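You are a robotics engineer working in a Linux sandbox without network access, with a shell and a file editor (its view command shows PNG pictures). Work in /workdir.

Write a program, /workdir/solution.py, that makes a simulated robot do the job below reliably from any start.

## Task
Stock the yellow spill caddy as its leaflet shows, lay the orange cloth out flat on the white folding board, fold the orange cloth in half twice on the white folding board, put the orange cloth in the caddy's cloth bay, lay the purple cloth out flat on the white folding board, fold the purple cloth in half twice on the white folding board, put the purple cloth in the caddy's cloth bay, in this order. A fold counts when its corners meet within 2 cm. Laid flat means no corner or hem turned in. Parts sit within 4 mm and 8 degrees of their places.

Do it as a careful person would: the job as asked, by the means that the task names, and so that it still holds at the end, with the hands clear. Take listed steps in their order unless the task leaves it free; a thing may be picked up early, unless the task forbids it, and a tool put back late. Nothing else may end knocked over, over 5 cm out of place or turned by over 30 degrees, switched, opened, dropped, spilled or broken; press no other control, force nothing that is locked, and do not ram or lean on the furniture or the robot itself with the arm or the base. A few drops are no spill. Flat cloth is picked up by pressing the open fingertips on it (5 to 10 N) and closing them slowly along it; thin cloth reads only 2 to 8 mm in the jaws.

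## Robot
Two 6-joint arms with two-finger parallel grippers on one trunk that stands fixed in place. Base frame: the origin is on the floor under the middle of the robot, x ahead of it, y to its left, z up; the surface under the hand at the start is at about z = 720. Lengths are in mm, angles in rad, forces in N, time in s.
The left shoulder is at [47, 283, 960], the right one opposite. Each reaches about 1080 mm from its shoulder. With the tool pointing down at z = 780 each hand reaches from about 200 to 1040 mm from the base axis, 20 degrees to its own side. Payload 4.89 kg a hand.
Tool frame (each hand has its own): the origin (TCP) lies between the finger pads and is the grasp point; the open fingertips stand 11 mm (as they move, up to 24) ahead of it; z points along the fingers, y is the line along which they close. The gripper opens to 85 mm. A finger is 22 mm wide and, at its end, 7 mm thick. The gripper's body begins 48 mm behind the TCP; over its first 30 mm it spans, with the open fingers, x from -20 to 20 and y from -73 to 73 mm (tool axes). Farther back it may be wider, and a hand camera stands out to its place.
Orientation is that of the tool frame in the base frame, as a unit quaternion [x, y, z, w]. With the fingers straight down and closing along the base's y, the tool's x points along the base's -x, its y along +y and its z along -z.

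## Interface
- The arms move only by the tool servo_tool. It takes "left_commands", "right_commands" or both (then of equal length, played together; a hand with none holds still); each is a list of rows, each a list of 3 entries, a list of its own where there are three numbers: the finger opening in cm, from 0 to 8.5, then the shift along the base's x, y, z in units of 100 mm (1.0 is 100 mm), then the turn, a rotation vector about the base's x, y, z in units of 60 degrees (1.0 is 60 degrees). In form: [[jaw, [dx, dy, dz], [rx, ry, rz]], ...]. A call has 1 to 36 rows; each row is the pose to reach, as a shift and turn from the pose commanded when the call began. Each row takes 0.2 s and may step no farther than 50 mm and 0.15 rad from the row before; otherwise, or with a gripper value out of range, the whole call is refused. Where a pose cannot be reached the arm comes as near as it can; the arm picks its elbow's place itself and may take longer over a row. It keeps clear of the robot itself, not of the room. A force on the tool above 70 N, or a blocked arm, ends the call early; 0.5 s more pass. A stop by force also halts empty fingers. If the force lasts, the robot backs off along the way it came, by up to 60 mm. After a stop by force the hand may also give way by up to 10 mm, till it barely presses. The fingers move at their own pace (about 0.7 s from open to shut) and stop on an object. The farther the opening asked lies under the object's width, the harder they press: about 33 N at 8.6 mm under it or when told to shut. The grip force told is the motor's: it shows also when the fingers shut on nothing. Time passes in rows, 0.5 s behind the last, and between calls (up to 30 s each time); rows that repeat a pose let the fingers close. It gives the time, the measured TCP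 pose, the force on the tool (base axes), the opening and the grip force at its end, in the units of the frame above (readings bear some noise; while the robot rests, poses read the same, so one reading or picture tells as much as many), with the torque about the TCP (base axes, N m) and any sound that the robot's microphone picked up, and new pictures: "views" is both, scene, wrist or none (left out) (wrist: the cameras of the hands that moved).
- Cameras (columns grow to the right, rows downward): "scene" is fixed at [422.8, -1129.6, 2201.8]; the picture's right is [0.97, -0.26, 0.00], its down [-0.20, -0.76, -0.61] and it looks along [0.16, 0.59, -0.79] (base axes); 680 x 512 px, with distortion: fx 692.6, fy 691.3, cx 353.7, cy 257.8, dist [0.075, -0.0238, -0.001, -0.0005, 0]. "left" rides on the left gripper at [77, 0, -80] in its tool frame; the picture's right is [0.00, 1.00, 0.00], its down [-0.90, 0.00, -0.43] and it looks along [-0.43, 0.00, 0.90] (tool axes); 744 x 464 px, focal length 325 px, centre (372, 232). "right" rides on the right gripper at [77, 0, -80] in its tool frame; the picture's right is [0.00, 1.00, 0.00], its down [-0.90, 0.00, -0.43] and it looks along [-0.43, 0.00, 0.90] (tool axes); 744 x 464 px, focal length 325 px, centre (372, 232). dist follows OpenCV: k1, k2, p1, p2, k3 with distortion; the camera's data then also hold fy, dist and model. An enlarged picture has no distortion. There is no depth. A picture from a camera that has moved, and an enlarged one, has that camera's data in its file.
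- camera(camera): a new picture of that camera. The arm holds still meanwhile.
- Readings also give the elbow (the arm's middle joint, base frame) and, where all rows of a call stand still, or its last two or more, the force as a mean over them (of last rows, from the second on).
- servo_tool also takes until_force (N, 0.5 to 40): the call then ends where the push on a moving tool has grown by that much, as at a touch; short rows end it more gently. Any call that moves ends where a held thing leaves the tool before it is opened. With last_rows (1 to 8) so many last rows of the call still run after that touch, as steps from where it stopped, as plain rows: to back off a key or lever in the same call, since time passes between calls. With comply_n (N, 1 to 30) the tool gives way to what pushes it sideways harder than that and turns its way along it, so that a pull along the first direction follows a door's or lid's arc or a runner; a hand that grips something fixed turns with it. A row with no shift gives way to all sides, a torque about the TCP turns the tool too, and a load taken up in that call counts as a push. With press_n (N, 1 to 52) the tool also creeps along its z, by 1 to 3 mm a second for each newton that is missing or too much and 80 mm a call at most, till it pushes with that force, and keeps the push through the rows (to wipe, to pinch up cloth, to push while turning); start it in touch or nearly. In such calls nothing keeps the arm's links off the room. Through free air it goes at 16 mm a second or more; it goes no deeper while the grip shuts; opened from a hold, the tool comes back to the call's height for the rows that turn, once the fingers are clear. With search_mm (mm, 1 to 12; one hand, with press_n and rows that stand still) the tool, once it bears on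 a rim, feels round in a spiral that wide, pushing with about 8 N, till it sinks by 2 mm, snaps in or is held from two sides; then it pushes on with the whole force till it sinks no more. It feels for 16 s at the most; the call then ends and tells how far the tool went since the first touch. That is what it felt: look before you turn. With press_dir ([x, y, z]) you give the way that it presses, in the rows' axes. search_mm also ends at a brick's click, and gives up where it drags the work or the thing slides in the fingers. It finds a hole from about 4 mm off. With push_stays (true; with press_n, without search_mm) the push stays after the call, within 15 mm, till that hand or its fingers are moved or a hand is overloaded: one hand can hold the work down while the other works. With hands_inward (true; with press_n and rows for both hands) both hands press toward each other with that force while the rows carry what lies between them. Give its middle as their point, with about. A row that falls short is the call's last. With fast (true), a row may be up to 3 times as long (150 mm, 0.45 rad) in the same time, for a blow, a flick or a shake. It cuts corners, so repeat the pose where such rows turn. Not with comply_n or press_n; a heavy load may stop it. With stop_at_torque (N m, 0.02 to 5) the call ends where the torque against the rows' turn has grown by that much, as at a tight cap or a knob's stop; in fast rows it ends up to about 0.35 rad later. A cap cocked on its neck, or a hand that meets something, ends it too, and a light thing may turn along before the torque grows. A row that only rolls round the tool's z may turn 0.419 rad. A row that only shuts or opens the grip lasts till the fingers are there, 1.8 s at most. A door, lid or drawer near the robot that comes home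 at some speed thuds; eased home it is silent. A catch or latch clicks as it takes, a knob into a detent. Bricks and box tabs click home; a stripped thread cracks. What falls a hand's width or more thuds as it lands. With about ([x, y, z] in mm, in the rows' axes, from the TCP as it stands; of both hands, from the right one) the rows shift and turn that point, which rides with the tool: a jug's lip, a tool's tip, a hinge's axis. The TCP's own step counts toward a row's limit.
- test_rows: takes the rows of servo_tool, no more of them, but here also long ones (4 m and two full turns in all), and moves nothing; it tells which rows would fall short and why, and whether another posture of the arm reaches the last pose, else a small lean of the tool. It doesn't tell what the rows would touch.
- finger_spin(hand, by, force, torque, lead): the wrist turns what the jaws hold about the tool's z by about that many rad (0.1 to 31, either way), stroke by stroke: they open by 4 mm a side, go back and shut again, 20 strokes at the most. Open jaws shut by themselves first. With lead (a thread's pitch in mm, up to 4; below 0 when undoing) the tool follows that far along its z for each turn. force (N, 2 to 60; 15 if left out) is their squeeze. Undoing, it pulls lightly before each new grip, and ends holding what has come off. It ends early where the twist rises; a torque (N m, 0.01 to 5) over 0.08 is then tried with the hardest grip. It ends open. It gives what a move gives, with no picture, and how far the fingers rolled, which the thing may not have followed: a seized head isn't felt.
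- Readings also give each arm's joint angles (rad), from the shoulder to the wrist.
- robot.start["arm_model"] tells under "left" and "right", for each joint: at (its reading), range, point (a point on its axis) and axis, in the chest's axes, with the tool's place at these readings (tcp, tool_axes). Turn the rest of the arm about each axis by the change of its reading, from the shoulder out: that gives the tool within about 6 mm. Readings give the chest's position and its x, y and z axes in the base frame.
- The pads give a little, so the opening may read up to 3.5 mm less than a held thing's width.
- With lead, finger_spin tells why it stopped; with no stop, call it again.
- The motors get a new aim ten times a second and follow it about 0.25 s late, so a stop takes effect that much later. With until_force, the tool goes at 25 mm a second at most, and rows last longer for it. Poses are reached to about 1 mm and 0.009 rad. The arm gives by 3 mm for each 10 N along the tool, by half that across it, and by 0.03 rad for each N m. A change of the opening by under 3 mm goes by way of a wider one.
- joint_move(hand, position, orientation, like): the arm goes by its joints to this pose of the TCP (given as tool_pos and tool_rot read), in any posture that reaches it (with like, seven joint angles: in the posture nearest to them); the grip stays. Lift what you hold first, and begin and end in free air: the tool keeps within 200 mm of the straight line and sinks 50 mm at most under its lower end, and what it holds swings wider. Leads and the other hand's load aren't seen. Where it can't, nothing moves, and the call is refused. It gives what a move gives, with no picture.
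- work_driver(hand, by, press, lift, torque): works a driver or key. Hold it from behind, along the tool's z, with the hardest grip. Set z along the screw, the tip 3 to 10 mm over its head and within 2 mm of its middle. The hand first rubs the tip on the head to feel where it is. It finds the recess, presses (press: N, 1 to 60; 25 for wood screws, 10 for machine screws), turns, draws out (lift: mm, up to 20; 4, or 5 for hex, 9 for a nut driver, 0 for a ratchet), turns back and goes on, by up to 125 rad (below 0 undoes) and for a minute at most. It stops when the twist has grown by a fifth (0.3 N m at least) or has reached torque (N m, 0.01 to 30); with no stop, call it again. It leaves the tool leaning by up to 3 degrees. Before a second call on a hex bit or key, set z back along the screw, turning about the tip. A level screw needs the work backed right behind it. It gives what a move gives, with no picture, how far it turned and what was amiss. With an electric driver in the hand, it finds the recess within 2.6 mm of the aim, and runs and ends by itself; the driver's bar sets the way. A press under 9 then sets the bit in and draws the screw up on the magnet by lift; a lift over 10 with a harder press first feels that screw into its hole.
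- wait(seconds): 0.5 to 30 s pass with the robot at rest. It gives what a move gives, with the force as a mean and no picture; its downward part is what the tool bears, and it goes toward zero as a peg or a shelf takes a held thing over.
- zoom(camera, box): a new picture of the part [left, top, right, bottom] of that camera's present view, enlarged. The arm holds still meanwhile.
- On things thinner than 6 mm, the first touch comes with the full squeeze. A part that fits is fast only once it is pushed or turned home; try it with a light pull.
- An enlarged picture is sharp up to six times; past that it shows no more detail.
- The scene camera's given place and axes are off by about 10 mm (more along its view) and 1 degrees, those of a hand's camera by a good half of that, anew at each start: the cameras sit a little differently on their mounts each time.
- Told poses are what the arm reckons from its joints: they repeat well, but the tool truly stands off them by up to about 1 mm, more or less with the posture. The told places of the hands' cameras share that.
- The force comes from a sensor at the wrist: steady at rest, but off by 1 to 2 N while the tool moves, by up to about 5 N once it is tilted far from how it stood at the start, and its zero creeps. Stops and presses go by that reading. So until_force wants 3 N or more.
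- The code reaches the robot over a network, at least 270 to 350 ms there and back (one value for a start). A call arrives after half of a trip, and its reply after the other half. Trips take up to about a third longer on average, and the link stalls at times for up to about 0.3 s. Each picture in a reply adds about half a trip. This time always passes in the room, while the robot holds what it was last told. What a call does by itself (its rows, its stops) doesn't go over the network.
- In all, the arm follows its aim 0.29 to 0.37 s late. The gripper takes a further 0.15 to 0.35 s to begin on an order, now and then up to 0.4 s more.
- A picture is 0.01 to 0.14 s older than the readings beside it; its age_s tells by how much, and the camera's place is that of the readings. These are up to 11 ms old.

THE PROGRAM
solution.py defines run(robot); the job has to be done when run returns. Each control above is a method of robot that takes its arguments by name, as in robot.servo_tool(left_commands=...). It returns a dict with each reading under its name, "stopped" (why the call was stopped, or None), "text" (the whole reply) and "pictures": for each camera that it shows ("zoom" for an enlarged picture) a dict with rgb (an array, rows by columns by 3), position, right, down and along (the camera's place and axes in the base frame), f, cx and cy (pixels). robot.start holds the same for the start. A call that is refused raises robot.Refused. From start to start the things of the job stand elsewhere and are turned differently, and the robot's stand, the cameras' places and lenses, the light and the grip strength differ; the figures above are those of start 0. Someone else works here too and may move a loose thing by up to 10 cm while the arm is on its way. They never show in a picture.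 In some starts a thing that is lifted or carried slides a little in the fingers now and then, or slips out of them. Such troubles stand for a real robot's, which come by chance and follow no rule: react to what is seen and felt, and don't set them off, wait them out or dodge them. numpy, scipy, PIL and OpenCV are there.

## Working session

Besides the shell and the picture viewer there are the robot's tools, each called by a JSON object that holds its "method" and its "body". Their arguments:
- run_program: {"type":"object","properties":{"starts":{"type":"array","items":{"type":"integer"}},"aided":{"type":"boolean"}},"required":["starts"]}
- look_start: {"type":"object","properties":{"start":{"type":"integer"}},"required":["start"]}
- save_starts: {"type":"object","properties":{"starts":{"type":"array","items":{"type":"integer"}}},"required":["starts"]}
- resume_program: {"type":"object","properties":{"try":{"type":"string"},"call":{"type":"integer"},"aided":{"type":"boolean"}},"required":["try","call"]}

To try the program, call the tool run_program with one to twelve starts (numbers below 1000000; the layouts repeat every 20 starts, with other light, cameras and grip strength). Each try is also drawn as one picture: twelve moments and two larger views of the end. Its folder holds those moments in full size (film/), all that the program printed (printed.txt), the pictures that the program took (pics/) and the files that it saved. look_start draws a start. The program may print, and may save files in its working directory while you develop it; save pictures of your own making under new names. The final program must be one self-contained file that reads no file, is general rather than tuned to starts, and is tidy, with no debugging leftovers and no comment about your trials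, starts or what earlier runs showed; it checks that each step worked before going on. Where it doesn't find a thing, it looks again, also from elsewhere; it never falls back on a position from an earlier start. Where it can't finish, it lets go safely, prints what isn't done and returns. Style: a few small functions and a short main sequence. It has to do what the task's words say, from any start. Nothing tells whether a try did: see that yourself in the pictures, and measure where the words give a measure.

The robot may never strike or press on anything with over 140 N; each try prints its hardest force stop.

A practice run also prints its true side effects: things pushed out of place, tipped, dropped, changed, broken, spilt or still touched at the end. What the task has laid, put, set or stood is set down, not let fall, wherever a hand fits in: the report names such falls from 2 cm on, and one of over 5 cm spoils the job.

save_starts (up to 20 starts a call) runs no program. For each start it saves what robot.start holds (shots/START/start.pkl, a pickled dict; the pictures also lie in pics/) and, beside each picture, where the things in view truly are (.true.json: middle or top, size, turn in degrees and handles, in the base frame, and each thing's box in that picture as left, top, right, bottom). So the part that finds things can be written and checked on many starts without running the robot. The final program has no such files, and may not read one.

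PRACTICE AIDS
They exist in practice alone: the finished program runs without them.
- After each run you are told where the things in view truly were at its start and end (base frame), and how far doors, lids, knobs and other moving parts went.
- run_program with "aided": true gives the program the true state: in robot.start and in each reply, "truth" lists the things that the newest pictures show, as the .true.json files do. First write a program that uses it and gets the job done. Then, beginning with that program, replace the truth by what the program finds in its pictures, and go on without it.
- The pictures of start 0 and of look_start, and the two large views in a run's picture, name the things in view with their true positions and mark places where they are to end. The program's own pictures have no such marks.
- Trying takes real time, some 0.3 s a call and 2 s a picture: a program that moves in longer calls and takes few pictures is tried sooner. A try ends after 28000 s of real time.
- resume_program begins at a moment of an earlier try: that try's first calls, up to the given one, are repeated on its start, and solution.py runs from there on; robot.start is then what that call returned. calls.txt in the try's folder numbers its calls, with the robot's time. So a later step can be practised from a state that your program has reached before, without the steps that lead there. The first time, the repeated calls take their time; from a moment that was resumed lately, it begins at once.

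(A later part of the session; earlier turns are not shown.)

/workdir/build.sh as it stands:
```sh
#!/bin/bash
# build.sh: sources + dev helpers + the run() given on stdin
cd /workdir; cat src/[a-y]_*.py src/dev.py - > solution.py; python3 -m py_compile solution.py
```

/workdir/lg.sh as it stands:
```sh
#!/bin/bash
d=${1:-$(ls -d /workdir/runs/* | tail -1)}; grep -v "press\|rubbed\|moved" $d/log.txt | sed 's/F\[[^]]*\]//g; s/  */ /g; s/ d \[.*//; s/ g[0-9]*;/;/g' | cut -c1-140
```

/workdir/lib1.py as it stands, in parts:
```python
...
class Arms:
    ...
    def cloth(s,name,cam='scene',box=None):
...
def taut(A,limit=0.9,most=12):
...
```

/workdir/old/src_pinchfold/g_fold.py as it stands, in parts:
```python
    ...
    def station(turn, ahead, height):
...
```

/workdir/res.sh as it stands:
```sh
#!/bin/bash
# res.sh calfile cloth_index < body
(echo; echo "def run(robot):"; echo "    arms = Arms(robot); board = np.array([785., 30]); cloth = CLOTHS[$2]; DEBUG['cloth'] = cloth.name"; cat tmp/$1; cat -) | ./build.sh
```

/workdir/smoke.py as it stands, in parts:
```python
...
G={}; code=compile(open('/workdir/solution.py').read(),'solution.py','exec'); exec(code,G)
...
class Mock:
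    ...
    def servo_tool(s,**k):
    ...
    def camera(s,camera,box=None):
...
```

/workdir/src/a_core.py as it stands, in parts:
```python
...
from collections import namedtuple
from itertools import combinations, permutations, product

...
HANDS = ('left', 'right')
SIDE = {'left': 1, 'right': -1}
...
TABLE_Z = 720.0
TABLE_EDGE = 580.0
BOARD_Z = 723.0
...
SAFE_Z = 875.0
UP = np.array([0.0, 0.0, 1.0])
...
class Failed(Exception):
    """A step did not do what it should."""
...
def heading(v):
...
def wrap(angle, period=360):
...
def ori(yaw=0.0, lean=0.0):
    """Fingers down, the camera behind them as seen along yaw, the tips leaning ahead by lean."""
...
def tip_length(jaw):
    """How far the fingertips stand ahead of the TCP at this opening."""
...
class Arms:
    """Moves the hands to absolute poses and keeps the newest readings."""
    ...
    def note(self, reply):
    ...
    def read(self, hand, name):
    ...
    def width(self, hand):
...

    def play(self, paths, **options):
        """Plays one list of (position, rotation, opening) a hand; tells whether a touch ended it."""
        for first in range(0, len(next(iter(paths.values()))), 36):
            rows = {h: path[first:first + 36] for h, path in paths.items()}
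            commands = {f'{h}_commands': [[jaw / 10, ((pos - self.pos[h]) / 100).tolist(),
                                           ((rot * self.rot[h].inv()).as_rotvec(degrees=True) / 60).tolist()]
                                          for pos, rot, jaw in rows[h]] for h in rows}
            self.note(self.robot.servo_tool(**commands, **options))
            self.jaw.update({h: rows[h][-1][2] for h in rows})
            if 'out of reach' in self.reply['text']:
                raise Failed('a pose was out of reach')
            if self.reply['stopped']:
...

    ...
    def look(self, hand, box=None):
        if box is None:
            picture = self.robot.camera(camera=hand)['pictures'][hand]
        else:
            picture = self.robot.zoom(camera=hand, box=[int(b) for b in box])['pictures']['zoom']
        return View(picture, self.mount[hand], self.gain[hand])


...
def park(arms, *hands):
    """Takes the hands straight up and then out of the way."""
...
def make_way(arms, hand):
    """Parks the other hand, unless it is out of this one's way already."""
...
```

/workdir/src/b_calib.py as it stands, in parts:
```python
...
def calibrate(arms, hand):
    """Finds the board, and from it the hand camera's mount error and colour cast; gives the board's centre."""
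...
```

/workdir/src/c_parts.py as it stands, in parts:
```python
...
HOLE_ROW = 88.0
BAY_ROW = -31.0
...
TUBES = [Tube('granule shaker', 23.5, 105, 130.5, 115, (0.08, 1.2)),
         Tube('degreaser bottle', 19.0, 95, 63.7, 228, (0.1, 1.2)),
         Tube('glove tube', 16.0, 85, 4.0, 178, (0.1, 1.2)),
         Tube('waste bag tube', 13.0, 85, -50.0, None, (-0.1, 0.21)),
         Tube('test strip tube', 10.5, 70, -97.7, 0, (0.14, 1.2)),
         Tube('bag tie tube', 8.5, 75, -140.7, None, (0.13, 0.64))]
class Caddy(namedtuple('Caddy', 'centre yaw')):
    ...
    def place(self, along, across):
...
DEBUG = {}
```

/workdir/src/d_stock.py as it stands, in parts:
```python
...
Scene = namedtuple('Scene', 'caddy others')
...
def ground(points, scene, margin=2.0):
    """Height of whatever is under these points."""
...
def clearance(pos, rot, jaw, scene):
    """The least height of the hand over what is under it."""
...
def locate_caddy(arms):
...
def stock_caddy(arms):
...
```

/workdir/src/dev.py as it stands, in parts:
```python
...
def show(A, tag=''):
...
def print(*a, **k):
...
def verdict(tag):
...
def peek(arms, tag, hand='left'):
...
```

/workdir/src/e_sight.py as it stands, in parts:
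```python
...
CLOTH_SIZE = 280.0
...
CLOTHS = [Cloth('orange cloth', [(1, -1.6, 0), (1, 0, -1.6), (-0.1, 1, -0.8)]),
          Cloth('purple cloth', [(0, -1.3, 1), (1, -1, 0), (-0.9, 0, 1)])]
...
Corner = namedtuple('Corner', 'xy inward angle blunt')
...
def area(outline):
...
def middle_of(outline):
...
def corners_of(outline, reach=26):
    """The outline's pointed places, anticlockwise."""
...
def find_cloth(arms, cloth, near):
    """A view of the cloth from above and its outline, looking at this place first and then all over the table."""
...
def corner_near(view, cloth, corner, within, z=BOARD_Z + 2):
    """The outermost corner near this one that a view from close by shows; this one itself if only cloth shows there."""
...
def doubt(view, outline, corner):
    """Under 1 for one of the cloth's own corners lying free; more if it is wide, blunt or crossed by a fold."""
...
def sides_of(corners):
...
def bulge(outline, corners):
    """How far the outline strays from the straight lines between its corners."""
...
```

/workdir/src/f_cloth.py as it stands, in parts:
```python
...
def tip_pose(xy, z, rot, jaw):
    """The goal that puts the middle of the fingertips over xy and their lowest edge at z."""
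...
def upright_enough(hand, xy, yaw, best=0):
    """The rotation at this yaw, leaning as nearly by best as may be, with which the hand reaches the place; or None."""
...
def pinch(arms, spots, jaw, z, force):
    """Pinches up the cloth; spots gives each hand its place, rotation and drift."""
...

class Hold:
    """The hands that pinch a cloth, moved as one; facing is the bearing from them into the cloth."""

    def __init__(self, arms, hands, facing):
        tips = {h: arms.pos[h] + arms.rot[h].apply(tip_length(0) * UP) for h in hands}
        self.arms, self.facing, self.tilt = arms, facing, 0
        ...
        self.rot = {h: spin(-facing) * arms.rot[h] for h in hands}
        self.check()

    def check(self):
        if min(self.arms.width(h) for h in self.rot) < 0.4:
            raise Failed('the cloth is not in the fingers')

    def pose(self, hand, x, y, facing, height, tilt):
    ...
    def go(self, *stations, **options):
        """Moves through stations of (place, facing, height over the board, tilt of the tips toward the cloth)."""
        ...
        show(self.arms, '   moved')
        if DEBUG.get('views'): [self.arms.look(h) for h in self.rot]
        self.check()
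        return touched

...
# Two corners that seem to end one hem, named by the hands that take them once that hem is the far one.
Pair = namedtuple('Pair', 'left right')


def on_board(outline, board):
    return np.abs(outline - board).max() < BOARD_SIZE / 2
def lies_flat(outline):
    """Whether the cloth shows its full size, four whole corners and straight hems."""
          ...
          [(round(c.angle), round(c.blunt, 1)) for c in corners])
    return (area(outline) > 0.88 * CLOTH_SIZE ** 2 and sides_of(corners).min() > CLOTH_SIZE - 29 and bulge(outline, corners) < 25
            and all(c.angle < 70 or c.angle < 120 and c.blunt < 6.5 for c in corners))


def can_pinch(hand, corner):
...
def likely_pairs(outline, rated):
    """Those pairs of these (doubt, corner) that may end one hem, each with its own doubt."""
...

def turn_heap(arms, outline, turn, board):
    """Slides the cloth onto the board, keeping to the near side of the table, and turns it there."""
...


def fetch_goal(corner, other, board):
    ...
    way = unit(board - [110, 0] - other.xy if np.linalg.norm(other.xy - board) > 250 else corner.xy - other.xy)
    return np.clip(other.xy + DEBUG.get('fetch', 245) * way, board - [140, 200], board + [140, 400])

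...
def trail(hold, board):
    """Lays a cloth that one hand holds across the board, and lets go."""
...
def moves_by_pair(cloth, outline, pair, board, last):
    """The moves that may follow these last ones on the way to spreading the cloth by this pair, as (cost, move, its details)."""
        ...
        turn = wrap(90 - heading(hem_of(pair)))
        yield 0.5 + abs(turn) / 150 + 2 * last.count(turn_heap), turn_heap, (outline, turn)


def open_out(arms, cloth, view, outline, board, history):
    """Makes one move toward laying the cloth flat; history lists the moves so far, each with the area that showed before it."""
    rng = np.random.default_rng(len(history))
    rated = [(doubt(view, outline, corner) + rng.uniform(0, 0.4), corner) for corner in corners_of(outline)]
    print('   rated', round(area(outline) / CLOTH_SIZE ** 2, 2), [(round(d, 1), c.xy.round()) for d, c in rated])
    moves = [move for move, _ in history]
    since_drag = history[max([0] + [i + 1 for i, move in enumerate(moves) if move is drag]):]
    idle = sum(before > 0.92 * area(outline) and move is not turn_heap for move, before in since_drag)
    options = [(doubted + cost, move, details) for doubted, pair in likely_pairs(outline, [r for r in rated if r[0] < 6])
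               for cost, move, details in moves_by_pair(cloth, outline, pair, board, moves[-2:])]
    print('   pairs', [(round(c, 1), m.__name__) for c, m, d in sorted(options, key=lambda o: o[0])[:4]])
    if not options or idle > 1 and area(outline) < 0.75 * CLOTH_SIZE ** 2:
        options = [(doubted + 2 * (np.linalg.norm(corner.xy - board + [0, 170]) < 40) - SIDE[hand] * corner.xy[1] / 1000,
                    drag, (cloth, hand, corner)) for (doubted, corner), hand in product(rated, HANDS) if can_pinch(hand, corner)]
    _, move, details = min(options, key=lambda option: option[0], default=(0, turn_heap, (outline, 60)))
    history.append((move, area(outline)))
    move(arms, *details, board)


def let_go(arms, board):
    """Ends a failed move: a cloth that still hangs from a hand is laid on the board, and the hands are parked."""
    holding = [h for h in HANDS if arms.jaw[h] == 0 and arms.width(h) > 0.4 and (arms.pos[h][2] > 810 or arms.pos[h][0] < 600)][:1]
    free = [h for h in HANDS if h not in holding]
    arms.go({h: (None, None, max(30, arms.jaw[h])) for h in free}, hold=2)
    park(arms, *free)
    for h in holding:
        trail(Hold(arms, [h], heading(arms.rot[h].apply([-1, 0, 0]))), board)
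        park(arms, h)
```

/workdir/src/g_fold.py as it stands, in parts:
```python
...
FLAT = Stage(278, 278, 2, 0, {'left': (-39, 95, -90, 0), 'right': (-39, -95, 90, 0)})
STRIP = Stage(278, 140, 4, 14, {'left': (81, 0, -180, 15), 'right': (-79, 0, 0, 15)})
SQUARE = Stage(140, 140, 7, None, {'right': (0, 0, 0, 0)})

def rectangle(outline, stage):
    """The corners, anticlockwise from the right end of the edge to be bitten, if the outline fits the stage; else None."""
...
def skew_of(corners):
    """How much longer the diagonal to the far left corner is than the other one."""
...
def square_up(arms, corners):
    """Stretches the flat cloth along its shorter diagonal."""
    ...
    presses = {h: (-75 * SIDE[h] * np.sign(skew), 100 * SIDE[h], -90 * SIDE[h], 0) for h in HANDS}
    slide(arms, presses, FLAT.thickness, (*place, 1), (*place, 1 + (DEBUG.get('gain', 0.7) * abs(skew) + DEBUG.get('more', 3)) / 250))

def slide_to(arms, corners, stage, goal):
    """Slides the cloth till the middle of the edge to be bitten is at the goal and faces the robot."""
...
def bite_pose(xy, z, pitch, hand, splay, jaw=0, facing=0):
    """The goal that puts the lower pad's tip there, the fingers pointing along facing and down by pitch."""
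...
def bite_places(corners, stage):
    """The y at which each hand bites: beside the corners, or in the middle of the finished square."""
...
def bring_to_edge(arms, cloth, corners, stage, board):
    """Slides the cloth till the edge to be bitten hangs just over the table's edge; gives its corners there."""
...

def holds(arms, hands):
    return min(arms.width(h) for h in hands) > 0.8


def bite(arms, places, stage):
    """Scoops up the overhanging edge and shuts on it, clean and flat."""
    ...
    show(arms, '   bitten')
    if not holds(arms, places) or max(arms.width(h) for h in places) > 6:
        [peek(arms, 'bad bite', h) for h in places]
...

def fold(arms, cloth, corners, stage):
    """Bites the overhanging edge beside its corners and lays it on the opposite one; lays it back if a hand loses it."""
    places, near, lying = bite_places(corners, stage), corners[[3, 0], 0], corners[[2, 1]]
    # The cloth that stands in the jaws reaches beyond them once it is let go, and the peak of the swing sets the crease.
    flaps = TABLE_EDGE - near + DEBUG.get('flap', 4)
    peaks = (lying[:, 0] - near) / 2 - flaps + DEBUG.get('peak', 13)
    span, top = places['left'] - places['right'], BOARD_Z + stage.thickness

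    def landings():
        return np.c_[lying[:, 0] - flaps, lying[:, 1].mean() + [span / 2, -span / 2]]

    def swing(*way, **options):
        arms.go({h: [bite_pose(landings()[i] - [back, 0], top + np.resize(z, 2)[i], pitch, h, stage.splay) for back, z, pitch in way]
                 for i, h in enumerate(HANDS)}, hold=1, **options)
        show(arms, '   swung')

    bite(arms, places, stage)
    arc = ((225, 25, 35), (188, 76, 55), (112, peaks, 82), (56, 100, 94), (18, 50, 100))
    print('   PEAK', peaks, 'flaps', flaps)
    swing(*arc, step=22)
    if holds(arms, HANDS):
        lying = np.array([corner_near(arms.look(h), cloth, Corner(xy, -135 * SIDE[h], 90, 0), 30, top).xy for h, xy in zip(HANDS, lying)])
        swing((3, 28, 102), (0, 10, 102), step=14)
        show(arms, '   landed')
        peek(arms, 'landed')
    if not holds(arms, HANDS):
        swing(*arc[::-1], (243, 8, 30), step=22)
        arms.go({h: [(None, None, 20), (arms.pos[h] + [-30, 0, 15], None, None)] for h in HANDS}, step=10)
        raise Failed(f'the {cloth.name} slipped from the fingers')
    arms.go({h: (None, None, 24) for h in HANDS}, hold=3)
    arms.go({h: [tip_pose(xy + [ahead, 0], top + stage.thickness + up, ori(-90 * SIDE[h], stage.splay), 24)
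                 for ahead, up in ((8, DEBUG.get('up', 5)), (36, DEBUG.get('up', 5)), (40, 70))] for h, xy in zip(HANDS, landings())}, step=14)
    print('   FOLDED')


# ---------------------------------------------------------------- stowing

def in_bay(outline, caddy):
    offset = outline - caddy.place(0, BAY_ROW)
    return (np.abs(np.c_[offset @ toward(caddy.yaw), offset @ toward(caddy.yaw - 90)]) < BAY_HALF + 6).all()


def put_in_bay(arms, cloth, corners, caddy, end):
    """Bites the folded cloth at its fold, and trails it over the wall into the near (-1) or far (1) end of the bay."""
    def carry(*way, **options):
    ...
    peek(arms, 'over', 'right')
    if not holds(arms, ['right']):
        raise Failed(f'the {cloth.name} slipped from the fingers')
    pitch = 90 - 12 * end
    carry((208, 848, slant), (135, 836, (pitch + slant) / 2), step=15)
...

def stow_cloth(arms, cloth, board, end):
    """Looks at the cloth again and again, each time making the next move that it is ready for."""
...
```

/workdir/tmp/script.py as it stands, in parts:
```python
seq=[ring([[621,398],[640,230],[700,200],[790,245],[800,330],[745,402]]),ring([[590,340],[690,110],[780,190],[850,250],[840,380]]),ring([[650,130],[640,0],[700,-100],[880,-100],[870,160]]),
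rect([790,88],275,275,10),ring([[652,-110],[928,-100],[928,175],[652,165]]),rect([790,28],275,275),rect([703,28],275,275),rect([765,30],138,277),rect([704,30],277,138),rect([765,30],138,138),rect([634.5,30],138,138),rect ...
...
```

```bash
cd /workdir && sed -n 1,50p src/c_parts.py; cat smoke.py | head -60; cat tmp/script.py
```

```text
# ---------------------------------------------------------------- finding the caddy and the tubes

CADDY_TOP = 750.0
BAY_Z = 724.0
CADDY_HALF = np.array([165.0, 122.0])
BAY_HALF = np.array([160.0, 86.0])
HOLE_ROW = 88.0
BAY_ROW = -31.0
CAP_HEIGHT = 15.0
LABEL_HALF_ANGLE = 74.0
# In the leaflet's order; hole is the place of its hole along the caddy, shades its range of brightness.
Tube = namedtuple('Tube', 'name radius height hole hue shades')
TUBES = [Tube('granule shaker', 23.5, 105, 130.5, 115, (0.08, 1.2)),
         Tube('degreaser bottle', 19.0, 95, 63.7, 228, (0.1, 1.2)),
         Tube('glove tube', 16.0, 85, 4.0, 178, (0.1, 1.2)),
         Tube('waste bag tube', 13.0, 85, -50.0, None, (-0.1, 0.21)),
         Tube('test strip tube', 10.5, 70, -97.7, 0, (0.14, 1.2)),
         Tube('bag tie tube', 8.5, 75, -140.7, None, (0.13, 0.64))]


class Caddy(namedtuple('Caddy', 'centre yaw')):
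    """Pose of the caddy; yaw points along the holes toward the largest."""

    def place(self, along, across):
        return self.centre + along * toward(self.yaw) + across * toward(self.yaw - 90)


def slopes(image, soft, blur=1.0):
    """Two channels of unit arrows toward the brighter side, shorter where the slope is under soft."""
    smooth = cv2.GaussianBlur(image.astype(np.float32), (0, 0), blur)
    arrows = np.dstack(np.gradient(smooth)[::-1])
    return arrows / np.sqrt((arrows ** 2).sum(axis=2, keepdims=True) + np.float32(soft ** 2))


def match(arrows, shape):
    """For each pixel, how well (up to 1) the arrows fit the edges of a bright shape centred there."""
    edges = np.dstack(np.gradient(cv2.GaussianBlur(shape.astype(np.float32), (0, 0), 0.6))[::-1])
    edges /= np.linalg.norm(edges, axis=2).sum()
    return sum(cv2.filter2D(arrows[..., i], -1, edges[..., i], borderType=cv2.BORDER_CONSTANT) for i in (0, 1))


def round_shape(radius):
    steps = np.arange(-int(radius) - 4, int(radius) + 5)
    return np.clip(radius + 0.5 - np.hypot(*np.meshgrid(steps, steps)), 0, 1)


def peak(score):
    """Value and sub-pixel place (column, row) of the highest score."""
"""Runs solution.py on a kinematic mock with a scripted cloth, to catch Python errors and bad rows."""
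import os, sys, pickle, builtins, dis, types, numpy as np, cv2
from scipy.spatial.transform import Rotation as Rot
os.chdir('/workdir/tmp'); open('log.txt','w').close()
G={}; code=compile(open('/workdir/solution.py').read(),'solution.py','exec'); exec(code,G)
def names(c):
    for i in dis.get_instructions(c):
        if i.opname in('LOAD_GLOBAL',) and i.argval not in G and not hasattr(builtins,i.argval): print('UNDEFINED',i.argval,c.co_name)
    for k in c.co_consts:
        if isinstance(k,types.CodeType): names(k)
names(code)
class Mock:
    class Refused(Exception): pass
    def __init__(s):
        s.start=pickle.load(open('/workdir/shots/4/start.pkl','rb')); s.r={k:v for k,v in s.start.items() if k not in('pictures','truth')}; s.r['stopped']=None; s.r['text']=''; s.rows=0
    def servo_tool(s,**k):
        for h in('left','right'):
            C=k.get(h+'_commands')
            if not C: continue
            p0=np.array(s.r[h+'_tool_pos']); R0=Rot.from_quat(s.r[h+'_tool_rot']); p,R=p0,R0; assert len(C)<=36
            for j,d,w in C:
                q,Q=p0+np.array(d)*100,Rot.from_rotvec(np.array(w)*np.pi/3)*R0
                assert np.linalg.norm(q-p)<=50 and (Q*R.inv()).magnitude()<=0.15 and 0<=j<=8.5,(h,q,p,(Q*R.inv()).magnitude(),j)
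                st,roll=G['posture'](h,q,Q)
                if st>803 or abs(roll)>171: s.warn.add((h,sys._getframe(3).f_code.co_name,sys._getframe(4).f_code.co_name,'stretch' if st>803 else 'roll',tuple(np.int32(q//50*50).tolist())))
                p,R=q,Q
            s.r.update({h+'_tool_pos':p.tolist(),h+'_tool_rot':R.as_quat().tolist(),h+'_grip_width':max(2.4,j*10),h+'_finger_force':30*(j==0)})
        s.r['time']+=0.2*len(C or k['left_commands'])+0.9
        return dict(s.r)
    warn=set()
    def camera(s,camera,box=None):
        R=Rot.from_quat(s.r[camera+'_tool_rot']); pic=dict(s.start['pictures'][camera])
        pic.update(position=np.array(s.r[camera+'_tool_pos'])+R.apply([77,0,-80]),right=R.apply([0,1,0]),down=R.apply([-.903,0,-.43]),along=R.apply([-.43,0,.903]))
        return {'pictures':{camera:pic,'zoom':pic}}
    zoom=camera
def ring(P):
    P=np.array(P,float); return np.vstack([np.linspace(a,b,int(np.linalg.norm(b-a)),endpoint=False) for a,b in zip(P,np.roll(P,-1,0))])
def rect(c,a,b,yaw=0):
    u,v=G['toward'](yaw),G['toward'](yaw+90); return ring([np.array(c)+i*a/2*u+j*b/2*v for i,j in((-1,-1),(1,-1),(1,1),(-1,1))])
exec(open('/workdir/tmp/script.py').read())
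m=Mock(); G['run'](m); print('smoke ok',round(m.r['time']),sorted(m.warn))
seq=[ring([[621,398],[640,230],[700,200],[790,245],[800,330],[745,402]]),ring([[590,340],[690,110],[780,190],[850,250],[840,380]]),ring([[650,130],[640,0],[700,-100],[880,-100],[870,160]]),
rect([790,88],275,275,10),ring([[652,-110],[928,-100],[928,175],[652,165]]),rect([790,28],275,275),rect([703,28],275,275),rect([765,30],138,277),rect([704,30],277,138),rect([765,30],138,138),rect([634.5,30],138,138),rect([970,-368],138,138,-2)]
seq+=[seq[-9].copy()]+[s.copy() for s in seq[-7:-1]]+[rect([810,-363],138,138,-2)]
def fc(arms,*a):
    if not seq: G['DEBUG']['cap']=0; return None,rect([810,-363],138,138,-2)
    return None,seq.pop(0)
G['find_cloth']=fc
G['corner_near']=lambda view,cloth,c,*w: c._replace()
G['doubt']=lambda v,o,c: max(c.angle-90,0)/15
G['calibrate']=lambda *a: np.array([785.,30])
G['stock_caddy']=G['locate_caddy']=lambda *a: G['Caddy'](np.array([891.,-396]),-2.)
def es(arms,cloth,places,stage):
    G['along_edge'](arms,places,stage,(75,85,60,50),hold=1); return np.array([563.]*len(places))
G['edge_seen']=es
```

```bash
cd /workdir && cp -r src old/src_0815 && python3 - <<'E'
import re
def sub(f,a,b,n=1):
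    t=open(f).read(); assert t.count(a)>=1,(f,a); open(f,'w').write(t.replace(a,b) if n==0 else t.replace(a,b,n))
A,F,Gf='src/a_core.py','src/f_cloth.py','src/g_fold.py'
sub(A,'''    def play(self, paths, **options):''','''    def call(self, control, **arguments):
        try:
            return getattr(self.robot, control)(**arguments)
        except self.robot.Refused as refusal:
            raise Failed(f'a call was refused ({refusal})') from refusal

    def play(self, paths, **options):''')
sub(A,"self.note(self.robot.servo_tool(**commands, **options))","self.note(self.call('servo_tool', **commands, **options))")
sub(A,"picture = self.robot.camera(camera=hand)['pictures'][hand]","picture = self.call('camera', camera=hand)['pictures'][hand]")
sub(A,"picture = self.robot.zoom(camera=hand, box=[int(b) for b in box])['pictures']['zoom']","picture = self.call('zoom', camera=hand, box=[int(b) for b in box])['pictures']['zoom']")

sub(F,'''sides_of(corners).min() > CLOTH_SIZE - 29 and bulge(outline, corners) < 25
            and all(c.angle < 70 or c.angle < 120 and c.blunt < 6.5 for c in corners))''','''sides_of(corners).min() > CLOTH_SIZE - 32 and bulge(outline, corners) < 25
            and all(c.angle < 70 or c.angle < 131 and c.blunt < 6.5 for c in corners))''')
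sub(F,'''Pair = namedtuple('Pair', 'left right')
''','''Pair = namedtuple('Pair', 'left right')
# A move that was made, the area that showed before it, and whether it was made for want of a good pair.
Step = namedtuple('Step', 'move area makeshift')
''')
sub(F,'''def turn_heap(''','''def makeshift_pairs(outline, rated):
    """Pairs of one of these (doubt, corner) and a point of the outline nearly a hem's length on, each with its doubt."""
    for (doubted, corner), side in product(rated, (1, -1)):
        ring = np.roll(outline, -np.linalg.norm(outline - corner.xy, axis=1).argmin(), axis=0)[::side]
        for point in ring[np.linalg.norm(ring - corner.xy, axis=1) > 205][:1]:
            chord = heading(point - corner.xy)
            pair = Pair(*(Corner(point, chord + 135 * side, 90, 0), corner)[::side])
            yield doubted + abs(wrap(corner.inward - chord - 45 * side)) / 40, pair


def turn_heap(''')
sub(F,"DEBUG.get('fetch', 245)","255")
sub(F,"yield 0.5 + abs(turn) / 150 + 2 * last.count(turn_heap)","yield 0.5 + (turn / 115) ** 2 + 2 * last.count(turn_heap)")
t=open(F).read(); i=t.index('def open_out(')
t=t[:i]+'''def open_out(arms, cloth, view, outline, board, history):
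    """Makes one move toward laying the cloth flat, and adds it to the history of steps."""
    def options_by(pairs):
        return [(doubted + cost, move, details) for doubted, pair in pairs
                for cost, move, details in moves_by_pair(cloth, outline, pair, board, [step.move for step in history[-2:]])]

    rng = np.random.default_rng(len(history))
    rated = [(doubt(view, outline, corner) + rng.uniform(0, 0.4), corner) for corner in corners_of(outline)]
    print('   rated', round(area(outline) / CLOTH_SIZE ** 2, 2), [(round(d, 1), c.xy.round()) for d, c in rated])
    steps = [step for step in history if step.move is not turn_heap]
    idle = sum(step.area > 0.92 * area(outline) for step in takewhile(lambda step: not step.makeshift, steps[::-1]))
    options = options_by(likely_pairs(outline, [r for r in rated if r[0] < 6]))
    print('   pairs', [(round(c, 1), m.__name__) for c, m, d in sorted(options, key=lambda o: o[0])[:4]])
    makeshift = not options or idle > 1 and area(outline) < 0.75 * CLOTH_SIZE ** 2
    if makeshift:
        options = options_by(makeshift_pairs(outline, rated))
        print('   MAKESHIFT pairs', [(round(c, 1), m.__name__) for c, m, d in sorted(options, key=lambda o: o[0])[:4]])
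    if makeshift and (not options or sum(step.makeshift for step in steps) % 4 == 3):
        options = [(doubted - SIDE[hand] * corner.xy[1] / 1000, drag, (cloth, hand, corner))
                   for (doubted, corner), hand in product(rated, HANDS) if can_pinch(hand, corner)]
    _, move, details = min(options, key=lambda option: option[0], default=(0, turn_heap, (outline, 60)))
    history.append(Step(move, area(outline), makeshift))
    move(arms, *details, board)


def let_go(arms, board):
    """Ends a failed move: a cloth that still hangs from a hand is laid on the board, and the hands are parked."""
    holding = [h for h in HANDS if arms.jaw[h] == 0 and arms.width(h) > 0.4 and arms.rot[h].apply(UP)[2] < -0.75
               and (arms.pos[h][2] > 810 or arms.pos[h][0] < 600)][:1]
    free = [h for h in HANDS if h not in holding]
    arms.go({h: (None, None, max(30, arms.jaw[h])) for h in free}, hold=2)
    park(arms, *free)
    for h in holding:
        with suppress(Failed):
            trail(Hold(arms, [h], heading(arms.rot[h].apply([-1, 0, 0]))), board)
        arms.go({h: (None, None, 30)}, hold=2)
        park(arms, h)
'''
open(F,'w').write(t)
sub(A,"from itertools import combinations, permutations, product","from contextlib import suppress\nfrom itertools import combinations, permutations, product, takewhile")

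sub(Gf,"{'right': (0, 0, 0, 0)})","{'right': (0, 0, -45, 0)})")
sub(Gf,"(DEBUG.get('gain', 0.7) * abs(skew) + DEBUG.get('more', 3))","(0.7 * abs(skew) + 3)")
t=open(Gf).read(); i=t.index('def fold(arms'); j=t.index('# ---------------------------------------------------------------- stowing')
t=t[:i]+'''def fold(arms, cloth, corners, stage):
    """Bites the overhanging edge beside its corners and lays it on the opposite one; lays it back if a hand loses it."""
    places, near, lying = bite_places(corners, stage), corners[[3, 0], 0], corners[[2, 1]]
    span, top = places['left'] - places['right'], BOARD_Z + stage.thickness
    # The cloth that stands in the jaws reaches beyond them once it is let go, and the peak of the swing sets the crease.
    flaps = TABLE_EDGE - near + 4
    peaks = (lying[:, 0] - near) / 2 - flaps + DEBUG.get('peak', 13)
    arc = ((243, 8, 30), (225, 25, 35), (188, 76, 55), (112, peaks, 82), (56, 100, 94), (18, 50, 100))

    def landings_on(targets):
        return np.c_[targets[:, 0] - flaps, targets[:, 1].mean() + [span / 2, -span / 2]]

    def swing(way, step):
        arms.go({h: [bite_pose(landings[i] - [back, 0], top + np.resize(z, 2)[i], pitch, h, stage.splay) for back, z, pitch in way]
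                 for i, h in enumerate(HANDS)}, step=step, hold=1)
        show(arms, '   swung')

    landings = landings_on(lying)
    bite(arms, places, stage)
    print('   PEAK', peaks, 'flaps', flaps)
    try:
        swing(arc[1:], 22)
        check_hold(arms, cloth, HANDS)
        seen = np.array([corner_near(arms.look(h), cloth, Corner(xy, -135 * SIDE[h], 90, 0), 35, top).xy for h, xy in zip(HANDS, lying)])
        # In the second fold the inner layer reaches farther than the outer one, and both the more the less the swing has drawn them taut.
        landings = landings_on(seen) + ([0, DEBUG.get('side', 3.5)] if stage is FLAT else [min(0.4 * (seen - lying)[:, 0].mean() - 6, 0), 0])
        print('   lying moved', (seen - lying).ravel())
        swing([(3, 28, 102), (0, 10, 102)], 14)
        show(arms, '   landed')
        peek(arms, 'landed')
    except Failed:
        short = np.mean([xy[0] - tip_of(arms, h)[0] for h, xy in zip(HANDS, landings)])
        if short > 6:
            swing([station for station in arc[::-1] if station[0] >= min(short, arc[0][0])], 22)
            arms.go({h: [(None, None, 20), (arms.pos[h] + [-40, 0, 0], None, None), (arms.pos[h] + [-50, 0, 40], None, None)] for h in HANDS}, step=10)
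            raise
    arms.go({h: (None, None, 24) for h in HANDS}, hold=3)
    arms.go({h: [tip_pose(xy + [ahead, 0], top + stage.thickness + up, ori(-90 * SIDE[h], stage.splay), 24)
                 for ahead, up in ((8, 4), (36, 4), (40, 70))] for h, xy in zip(HANDS, landings)}, step=14)
    print('   FOLDED')


'''+t[j:]
open(Gf,'w').write(t)
sub(Gf,'''def holds(arms, hands):
    return min(arms.width(h) for h in hands) > 0.8


''','')
sub(Gf,"if not holds(arms, places) or max(arms.width(h) for h in places) > 6:","if not all(0.8 < arms.width(h) < 4 + stage.thickness / 2 for h in places):")
sub(Gf,'''    if not holds(arms, ['right']):
        raise Failed(f'the {cloth.name} slipped from the fingers')
''','''    check_hold(arms, ['right'])
''')
sub(Gf,"check_hold(arms, cloth, HANDS)","check_hold(arms, HANDS)")
sub(F,'''class Hold:''','''def tip_of(arms, hand):
    return arms.pos[hand] + arms.rot[hand].apply(tip_length(0) * UP)


def check_hold(arms, hands):
    if min(arms.width(h) for h in hands) < 0.5:
        raise Failed('the cloth is not in the fingers')


class Hold:''')
sub(F,"tips = {h: arms.pos[h] + arms.rot[h].apply(tip_length(0) * UP) for h in hands}","tips = {h: tip_of(arms, h) for h in hands}")
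sub(F,'''        self.check()

    def check(self):
        if min(self.arms.width(h) for h in self.rot) < 0.4:
            raise Failed('the cloth is not in the fingers')
''','''        check_hold(arms, hands)
''')
sub(F,'''        if DEBUG.get('views'): [self.arms.look(h) for h in self.rot]
        self.check()''','''        check_hold(self.arms, self.rot)''')
sub(F,"arms.width(h) > 0.4 and","arms.width(h) > 0.5 and")
sub(Gf,"def put_in_bay(arms, cloth, corners, caddy, end):\n    \"\"\"Bites the folded cloth at its fold,","def put_in_bay(arms, corners, caddy, end):\n    \"\"\"Bites the folded cloth at its open side,")
t=open(Gf).read(); i=t.index('def stow_cloth(')
t=t[:i]+'''def retrieve(arms, outline, caddy, board):
    """Pinches up a cloth that has fallen in or against the caddy, where the hand has room, and trails it over the board."""
    scene, options = Scene(caddy, {tube: caddy.place(tube.hole, HOLE_ROW) for tube in TUBES}), []
    for point, share, yaw in product(outline[::40], (0.3, 0.6, 0.9), (0, -45, 45)):
        xy = point + share * (middle_of(outline) - point)
        rot, floor = upright_enough('right', xy, yaw), float(ground(xy, scene, 0))
        if rot is not None:
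            cramped = max(0, -clearance(*tip_pose(xy, floor + 2, rot, 70), scene)) + floor - TABLE_Z
            options.append((cramped - min(30, cv2.pointPolygonTest(np.float32(outline), tuple(xy), True)) / 3, xy, rot, floor, yaw))
    if not options:
        raise Failed('the cloth is out of reach')
    _, xy, rot, floor, yaw = min(options, key=lambda option: option[0])
    print('   RETRIEVE', xy, floor, yaw, _)
    make_way(arms, 'right')
    arms.go({'right': tip_pose(xy, SAFE_Z, rot, 50)})
    pinch(arms, {'right': (xy, rot, (0, 0))}, 50, floor + 7, 8)
    trail(Hold(arms, ['right'], yaw), board)


def stow_cloth(arms, cloth, board, caddy, end):
    """Looks at the cloth again and again, each time making the next move that it is ready for."""
    near, history, stage, stretches, troubles = [800, 320], [], None, 0, 0
    for _ in range(60):
        if arms.reply['time'] > DEBUG.get('cap', 1e9): raise Failed('time cap')
        try:
            view, outline = find_cloth(arms, cloth, near)
            near = board
            verdict('seen %d' % (stage.thickness if stage else 0))
            if (ground(outline, Scene(caddy, {}), 20) > TABLE_Z).any():
                caddy = locate_caddy(arms)
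                if stage is SQUARE and rectangle(outline, SQUARE) is not None and in_bay(outline, caddy):
                    return
                stage = None
                retrieve(arms, outline, caddy, board)
            elif stage in (STRIP, SQUARE) and (corners := rectangle(outline, SQUARE)) is not None:
                corners, stage = np.roll(corners, -1 if stage is STRIP and DEBUG.get('side_bite', 1) else 0, axis=0), SQUARE
                corners, caddy = bring_to_edge(arms, cloth, corners, SQUARE, board), locate_caddy(arms)
                put_in_bay(arms, corners, caddy, end)
                near = caddy.place(80 * end, BAY_ROW)
            elif stage in (FLAT, STRIP) and (corners := rectangle(outline, STRIP)) is not None:
                stage = STRIP
                fold(arms, cloth, bring_to_edge(arms, cloth, corners, STRIP, board), STRIP)
            elif lies_flat(outline) and (corners := rectangle(outline, FLAT)) is not None:
                if not on_board(outline, board):
                    print('   CENTRE')
                    slide_to(arms, corners, FLAT, board - [FLAT.length / 2, 0])
                elif abs(skew_of(corners)) > 4 + stretches:
                    stretches += 1.5
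                    square_up(arms, corners)
                else:
                    stage = FLAT
                    fold(arms, cloth, bring_to_edge(arms, cloth, corners, FLAT, board), FLAT)
            else:
                stage = None
                open_out(arms, cloth, view, outline, board, history)
        except Failed as trouble:
            print('TROUBLE', cloth.name, trouble, arms.reply['time'])
            let_go(arms, board)
            troubles += 1
            if troubles > 10:
                raise
    raise Failed(f'the {cloth.name} is not folded in the bay')
'''
open(Gf,'w').write(t)
E
grep -n "def bite(" -A16 src/g_fold.py; grep -n "def put_in_bay" -A28 src/g_fold.py
```

```text
102:def bite(arms, places, stage):
103-    """Scoops up the overhanging edge and shuts on it, clean and flat."""
104-    along_edge(arms, places, stage, (75, 85, 60, 50), (55, 20, 32, 50), (35, -30, 22, 50), (2.5, -30, 22, 50), hold=1)
105-    along_edge(arms, places, stage, (2.5, -8, 22, 50), (3.5, -2, 22, 50),
106-               *((2.5, 4, 22, jaw) for jaw in (50, 42, 34, 26, 18, 10, 0)), step=6, hold=2)
107-    squeeze(arms, places)
108-    show(arms, '   bitten')
109-    if not all(0.8 < arms.width(h) < 4 + stage.thickness / 2 for h in places):
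110-        [peek(arms, 'bad bite', h) for h in places]
111-        along_edge(arms, places, stage, (2.5, -2, 22, 20), (45, -5, 25, 20), (45, 120, 70, 20), step=20)
112-        raise Failed('the edge of the cloth was missed or crumpled')
113-
114-
115-def fold(arms, cloth, corners, stage):
116-    """Bites the overhanging edge beside its corners and lays it on the opposite one; lays it back if a hand loses it."""
117-    places, near, lying = bite_places(corners, stage), corners[[3, 0], 0], corners[[2, 1]]
118-    span, top = places['left'] - places['right'], BOARD_Z + stage.thickness
164:def put_in_bay(arms, corners, caddy, end):
165-    """Bites the folded cloth at its open side, and trails it over the wall into the near (-1) or far (1) end of the bay."""
166-    def carry(*way, **options):
167-        arms.go({'right': [bite_pose(caddy.place(end * out, BAY_ROW), z, pitch, 'right', None, 0, caddy.yaw) for out, z, pitch in way]}, **options)
168-
169-    y = corners[:, 1].mean()
170-    bite(arms, {'right': y}, SQUARE)
171-    print('   CARRY')
172-    arms.go({'right': [bite_pose([TABLE_EDGE + x, y], z + DEBUG.get('over', 0) * (x > 80), pitch, 'right', None) for x, z, pitch in ((4, 750, 35), (45, 820, 55), (85, 878, 65))]}, step=25)
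173-    slant = 65 if end < 0 else 42
174-    carry((60, 878 + DEBUG.get('over', 0), slant), (215, 878, slant), step=30, hold=2)
175-    peek(arms, 'over', 'right')
176-    check_hold(arms, ['right'])
177-    pitch = 90 - 12 * end
178-    carry((208, 848, slant), (135, 836, (pitch + slant) / 2), step=15)
179-    peek(arms, 'wall', 'right')
180-    carry((60, 780, pitch), step=15)
181-    peek(arms, 'down', 'right')
182-    carry((24, BAY_Z + 14, pitch), step=15, hold=1)
183-    show(arms, '   in bay'); peek(arms, 'in', 'right')
184-    arms.go({'right': (None, None, 24)}, hold=3)
185-    arms.go({'right': (arms.pos['right'] + at(-12 * end * toward(caddy.yaw), 12), None, None)}, step=8)
186-    rise(arms, ['right'])
187-
188-
189-def retrieve(arms, outline, caddy, board):
190-    """Pinches up a cloth that has fallen in or against the caddy, where the hand has room, and trails it over the board."""
191-    scene, options = Scene(caddy, {tube: caddy.place(tube.hole, HOLE_ROW) for tube in TUBES}), []
192-    for point, share, yaw in product(outline[::40], (0.3, 0.6, 0.9), (0, -45, 45)):
```

```bash
cd /workdir && sed -i 's/if (ground(outline, Scene(caddy, {}), 20) > TABLE_Z).any():/if (ground(outline, Scene(caddy, {}), 10) > TABLE_Z).any():/; s/near, history, stage, stretches, troubles = \[800, 320\], \[\], None, 0, 0/near, history, stage, stretches, troubles = DEBUG.get("near", [800, 320]), [], DEBUG.get("stage"), 0, 0/' src/g_fold.py
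cat > tmp/full.py <<'E'

def run(robot):
    import os
    arms = Arms(robot)
    DEBUG.update(cap=1400)
    try:
        park(arms, *HANDS)
        board = np.mean([calibrate(arms, hand) for hand in HANDS], axis=0)
        print('VARIANT', '00'); print('CAL', board, arms.mount, arms.gain, os.getcwd())
        caddy = stock_caddy(arms)
        print('CADDY', caddy, arms.reply['time'])
        for cloth, end in zip(CLOTHS, (1, -1)):
            DEBUG['cloth'] = cloth.name; DEBUG.pop('true', None)
            stow_cloth(arms, cloth, board, caddy, end)
            print('DONE', cloth.name, arms.reply['time'])
    except Failed as trouble:
        print('Not done:', trouble)
    park(arms, *HANDS)
E
cat >> tmp/script.py <<'E'
seq[2:2]=[ring([[700,-330],[800,-350],[820,-230],[720,-220]]),ring([[785,-150],[880,0],[860,80],[725,170],[700,0]])]
_lp=G['likely_pairs']; G['likely_pairs']=lambda o,r: [] if abs(o[0][1]+150)<1 else _lp(o,r)
E
./build.sh < tmp/full.py && python3 smoke.py && grep -v "moved\|press\|rubbed\|slid" tmp/log.txt | cut -c1-150 | head -60
```

```text
DONE orange cloth 262.59999999999997
DONE purple cloth 380.1999999999999
smoke ok 384 [('left', 'go', 'pinch_corners', 'stretch', (850, 0, 850)), ('right', 'go', 'go', 'stretch', (650, 50, 1100)), ('right', 'go', 'go', 'stretch', (650, 100, 1100)), ('right', 'go', 'go', 'stretch', (700, 0, 1050)), ('right', 'go', 'go', 'stretch', (700, 50, 1050)), ('right', 'go', 'pinch_corners', 'stretch', (850, -100, 850)), ('right', 'go', 'pinch_corners', 'stretch', (900, -100, 800)), ('right', 'go', 'rise', 'stretch', (900, -100, 750)), ('right', 'go', 'rise', 'stretch', (900, -100, 800))]
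VARIANT 00
CAL [785.  30.] {'left': ([0., 0., 0., 0., 0., 0.]), 'right': ([0., 0., 0., 0., 0., 0.])} {'left': ([1., 1., 1.]), 'right': ([1., 1., 1.])} /workdir/t
CADDY Caddy(centre=([ 891., -396.]), yaw=-2.0) 2.30
   flat? 0.35 [150.7 163.3 124.1 169.1] 35.8 [(123, (0.0)), (123, (0.0)), (126, (0.0)), (85, (0.0))]
   rated 0.36 [(0.3, ([621., 398.])), ((2.3), ([640., 230.])), ((2.5), ([700., 200.])), ((2.2), ([790., 245.])), ((2.7), ([745., 402.]))]
   pairs [((6.4), 'fetch'), ((6.9), 'fetch'), ((8.6), 'fetch'), ((9.1), 'fetch')]
   FETCH [640. 230.] [621. 398.]
   pinched t=13.7 l [666 248 755] F[0 0 0] w2.4 g30; 
   flat? 0.53 [212.6 130.4 253.2 250.8] 0.9 [(72, (0.0)), (126, (0.0)), (85, (0.0)), (76, (0.0))]
   rated 0.53 [(0.2, ([590., 340.])), (0.4, ([690., 110.])), ((2.5), ([850., 250.])), (0.4, ([840., 380.]))]
   pairs [((2.3), 'turn_heap'), ((3.5), 'turn_heap'), ((4.8), 'turn_heap'), ((6.9), 'fetch')]
   TURN -99
   RETRIEVE [ 777.2 -260.9] 720.0 0 -8.0
   pinched t=51.3 r [ 777 -261  755] F[0 0 0] w2.4 g30; 
   rated 0.42 [(0.1, ([ 785., -150.])), ((3.0), ([880.,   0.])), (0.3, ([725., 170.]))]
   pairs []
   MAKESHIFT pairs [((0.6), 'spread'), ((3.6), 'turn_heap'), ((5.0), 'turn_heap'), ((5.7), 'turn_heap')]
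   pinched t=81.8 l [839  17 755] F[0 0 0] w2.4 g30; r [ 790 -111  755] F[0 0 0] w2.4 g30; 
   SPREAD far
   flat? 0.68 [180.  260.2 222.  235.4] 36.8 [(121, (0.0)), (88, (0.0)), (84, (0.0)), (102, (0.0))]
   rated 0.69 [((0.8), ([650., 130.])), ((2.2), ([ 700., -100.])), (0.3, ([ 880., -100.])), (0.2, ([870., 160.]))]
   pairs [((4.8), 'spread'), ((5.2), 'turn_heap'), ((5.7), 'fetch'), ((6.0), 'fetch')]
   pinched t=118.9 l [852 127 755] F[0 0 0] w2.4 g30; r [859 -69 755] F[0 0 0] w2.4 g30; 
   SPREAD far
   flat? 0.96 [275. 275. 275. 275.] 0.0 [(90, (0.0)), (90, (0.0)), (90, (0.0)), (90, (0.0))]
   rectangle? [275. 275. 275. 275.] 0.0 0.97
   CENTRE
   flat? 0.96 [276.2 275.  276.2 275. ] 0.0 [(88, (0.0)), (92, (0.0)), (88, (0.0)), (92, (0.0))]
   rectangle? [276.2 275.  276.2 275. ] 0.0 0.98
   SQUARE 14.1
   flat? 0.96 [275. 275. 275. 275.] 0.0 [(90, (0.0)), (90, (0.0)), (90, (0.0)), (90, (0.0))]
   rectangle? [275. 275. 275. 275.] 0.0 0.97
   rectangle? [275. 275. 275. 275.] 0.0 0.97
   front [ 563.  -109.5  840.5 -109.5  840.5  165.5  563.   165.5]
   bitten t=174.9 l [555 146 733] F[0 0 0] w2.4 g30; r [555 -90 733] F[0 0 0] w2.4 g30; 
   PEAK [130.8 130.8] flaps [21. 21.]
   swung t=179.6 l [806 146 799] F[0 0 0] w2.4 g30; r [806 -90 799] F[0 0 0] w2.4 g30; 
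   swung t=181.5 l [824 150 758] F[0 0 0] w2.4 g30; r [824 -87 758] F[0 0 0] w2.4 g30; 
   landed t=181.5 l [824 150 758] F[0 0 0] w2.4 g30; r [824 -87 758] F[0 0 0] w2.4 g30; 
   peek landed
   FOLDED
   rectangle? [277. 138. 277. 138.] 0.0 0.98
   rectangle? [277. 138. 277. 138.] 0.0 0.98
   front [563.  -39.  842.5 -39.  842.5  99.  563.   99. ]
   bitten t=206.8 l [554  86 734] F[0 0 0] w2.4 g30; r [554 -26 734] F[0 0 0] w2.4 g30; 
   PEAK [131.8 131.8] flaps [21. 21.]
   swung t=211.5 l [808  86 802] F[0 0 0] w2.4 g30; r [808 -26 802] F[0 0 0] w2.4 g30; 
   swung t=213.4 l [821  86 762] F[0 0 0] w2.4 g30; r [821 -26 762] F[0 0 0] w2.4 g30; 
   landed t=213.4 l [821  86 762] F[0 0 0] w2.4 g30; r [821 -26 762] F[0 0 0] w2.4 g30; 
   peek landed
   FOLDED
   rectangle? [138. 138. 138. 138.] 0.0 0.97
   rectangle? [138. 138. 138. 138.] 0.0 0.97
   front [563.  -39.  703.5 -39.  703.5  99.  563.   99. ]
   bitten t=243.0 r [555  30 733] F[0 0 0] w2.4 g30; 
   CARRY
   peek over
   peek wall
   peek down
   in bay t=258.1 r [ 911 -366  761] F[0 0 0] w2.4 g30; 
```

```bash
cd /workdir && cat > tmp/t5.txt <<'E'
    DEBUG.update(over=85, cap=arms.reply['time'] + 150, stage=STRIP, near=board)
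    try:
        stow_cloth(arms, cloth, board, locate_caddy(arms), 1)
    except Failed as e:
        print('FAILED', e)
E
./res.sh cal0.txt 0 < tmp/t5.txt
```

```text
(no output)
```

{"method": "resume_program", "body": {"try": "065_start0", "call": 152, "aided": true}}

```text
start 0: the program ran to its end; ended at 413 s after 39 calls; force stops 0; side effects: none; picture: runs/073_start0/film.png
truly, at the start (base frame, mm): spill caddy middle [798.0, -406.0, 735.0], turned -102.0 degrees; granule shaker middle [936.0, -196.0, 772.0], turned -97.0 degrees; degreaser bottle middle [741.0, -199.0, 767.0], turned -84.0 degrees; glove tube middle [620.0, -204.0, 762.0], turned -105.0 degrees; waste bag tube middle [879.0, -211.0, 762.0], turned -90.0 degrees; test strip tube middle [834.0, -180.0, 755.0], turned -93.0 degrees; bag tie tube middle [692.0, -209.0, 757.0], turned -108.0 degrees; orange cloth middle [704.0, 321.0, 736.0], its own corners [[745.0, 402.0, 721.0], [621.0, 398.0, 721.0], [648.0, 230.0, 724.0], [787.0, 245.0, 747.0]], 34% lying open; white folding board top [785.0, 30.0, 723.0], turned -90.0 degrees; caddy's cloth bay top [805.0, -376.0, 724.0], turned -102.0 degrees; purple cloth middle [919.0, 318.0, 733.0], its own corners [[958.0, 425.0, 732.0], [866.0, 414.0, 721.0], [864.0, 229.0, 721.0], [1009.0, 255.0, 721.0]], 34% lying open
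truly, at the end (base frame, mm): spill caddy middle [798.0, -406.0, 735.0], turned -102.0 degrees; granule shaker middle [936.0, -196.0, 772.0], turned -97.0 degrees; degreaser bottle middle [741.0, -199.0, 767.0], turned -84.0 degrees; glove tube middle [620.0, -204.0, 762.0], turned -105.0 degrees; waste bag tube middle [879.0, -211.0, 762.0], turned -90.0 degrees; test strip tube middle [834.0, -180.0, 755.0], turned -93.0 degrees; bag tie tube middle [692.0, -209.0, 757.0], turned -108.0 degrees; orange cloth middle [875.0, -392.0, 728.0], its own corners [[787.0, -442.0, 729.0], [792.0, -440.0, 733.0], [802.0, -446.0, 735.0], [796.0, -431.0, 735.0]], 27% lying open; white folding board top [785.0, 30.0, 723.0], turned -90.0 degrees; caddy's cloth bay top [805.0, -376.0, 724.0], turned -102.0 degrees; purple cloth middle [919.0, 318.0, 733.0], its own corners [[958.0, 425.0, 732.0], [866.0, 414.0, 721.0], [864.0, 229.0, 721.0], [1009.0, 255.0, 721.0]], 34% lying open
```

```bash
cd /workdir; ./lg.sh
```

```text
 true [[865, -56, 726], [860, -50, 730], [862, -44, 737], [849, -56, 733]] open 0.27 top 745.0
== seen 4 orange open 0.27 top 745.0 [ 9 9 13 17 17 18]
 rectangle? [139.6 129.3 144. 143.6] 9.7 0.96
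 slid t=345.4 r [633 30 742] w72.4; 
 true [[563, -42, 718], [567, -38, 724], [572, -39, 730], [561, -26, 728]] open 0.28 top 744.0
 rectangle? [134.1 141.3 144. 140.6] 6.9 0.97
== edge orange open 0.28 top 744.0 [ 8 8 14 15 17 19]
 front [566.4 -39.1 696.9 -43.8 706.6 97.2 566.4 101.5]
 bitten t=380.0 r [555 29 733] w4.1; 
 CARRY
 peek over
 true [[954, -439, 869], [971, -448, 859], [988, -484, 875], [985, -469, 888]] open 0.14 top 891.0
 peek wall
 true [[878, -439, 824], [891, -446, 828], [903, -464, 831], [906, -452, 844]] open 0.16 top 849.0
 peek down
 true [[834, -453, 788], [840, -450, 787], [844, -455, 782], [844, -441, 794]] open 0.22 top 794.0
 in bay t=397.9 r [ 823 -380 762] w4.1; 
 peek in
 true [[796, -445, 746], [799, -441, 746], [806, -446, 743], [803, -430, 753]] open 0.26 top 753.0
 true [[787, -442, 729], [792, -440, 733], [802, -446, 735], [796, -431, 735]] open 0.27 top 741.0
== seen 7 orange open 0.27 top 741.0 [ 7 10 12 15 16 17]
 rectangle? [148. 140.1 143.9 139.3] 5.0 1.01
```

```bash
cd /workdir && ls runs/073_start0/pics/*.png | tr '\n' ' '; python3 mont.py 4 440 $(ls runs/073_start0/pics/*.png | tail -12)
```

```text
runs/073_start0/pics/186_right.png runs/073_start0/pics/189_left.png runs/073_start0/pics/190_zoom.png runs/073_start0/pics/199_left.png runs/073_start0/pics/200_zoom.png runs/073_start0/pics/204_right.png runs/073_start0/pics/206_right.png runs/073_start0/pics/212_right.png runs/073_start0/pics/214_right.png runs/073_start0/pics/216_right.png runs/073_start0/pics/218_right.png runs/073_start0/pics/224_right.png runs/073_start0/pics/225_zoom.png runs/073_start0/pics/227_right.png 
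```

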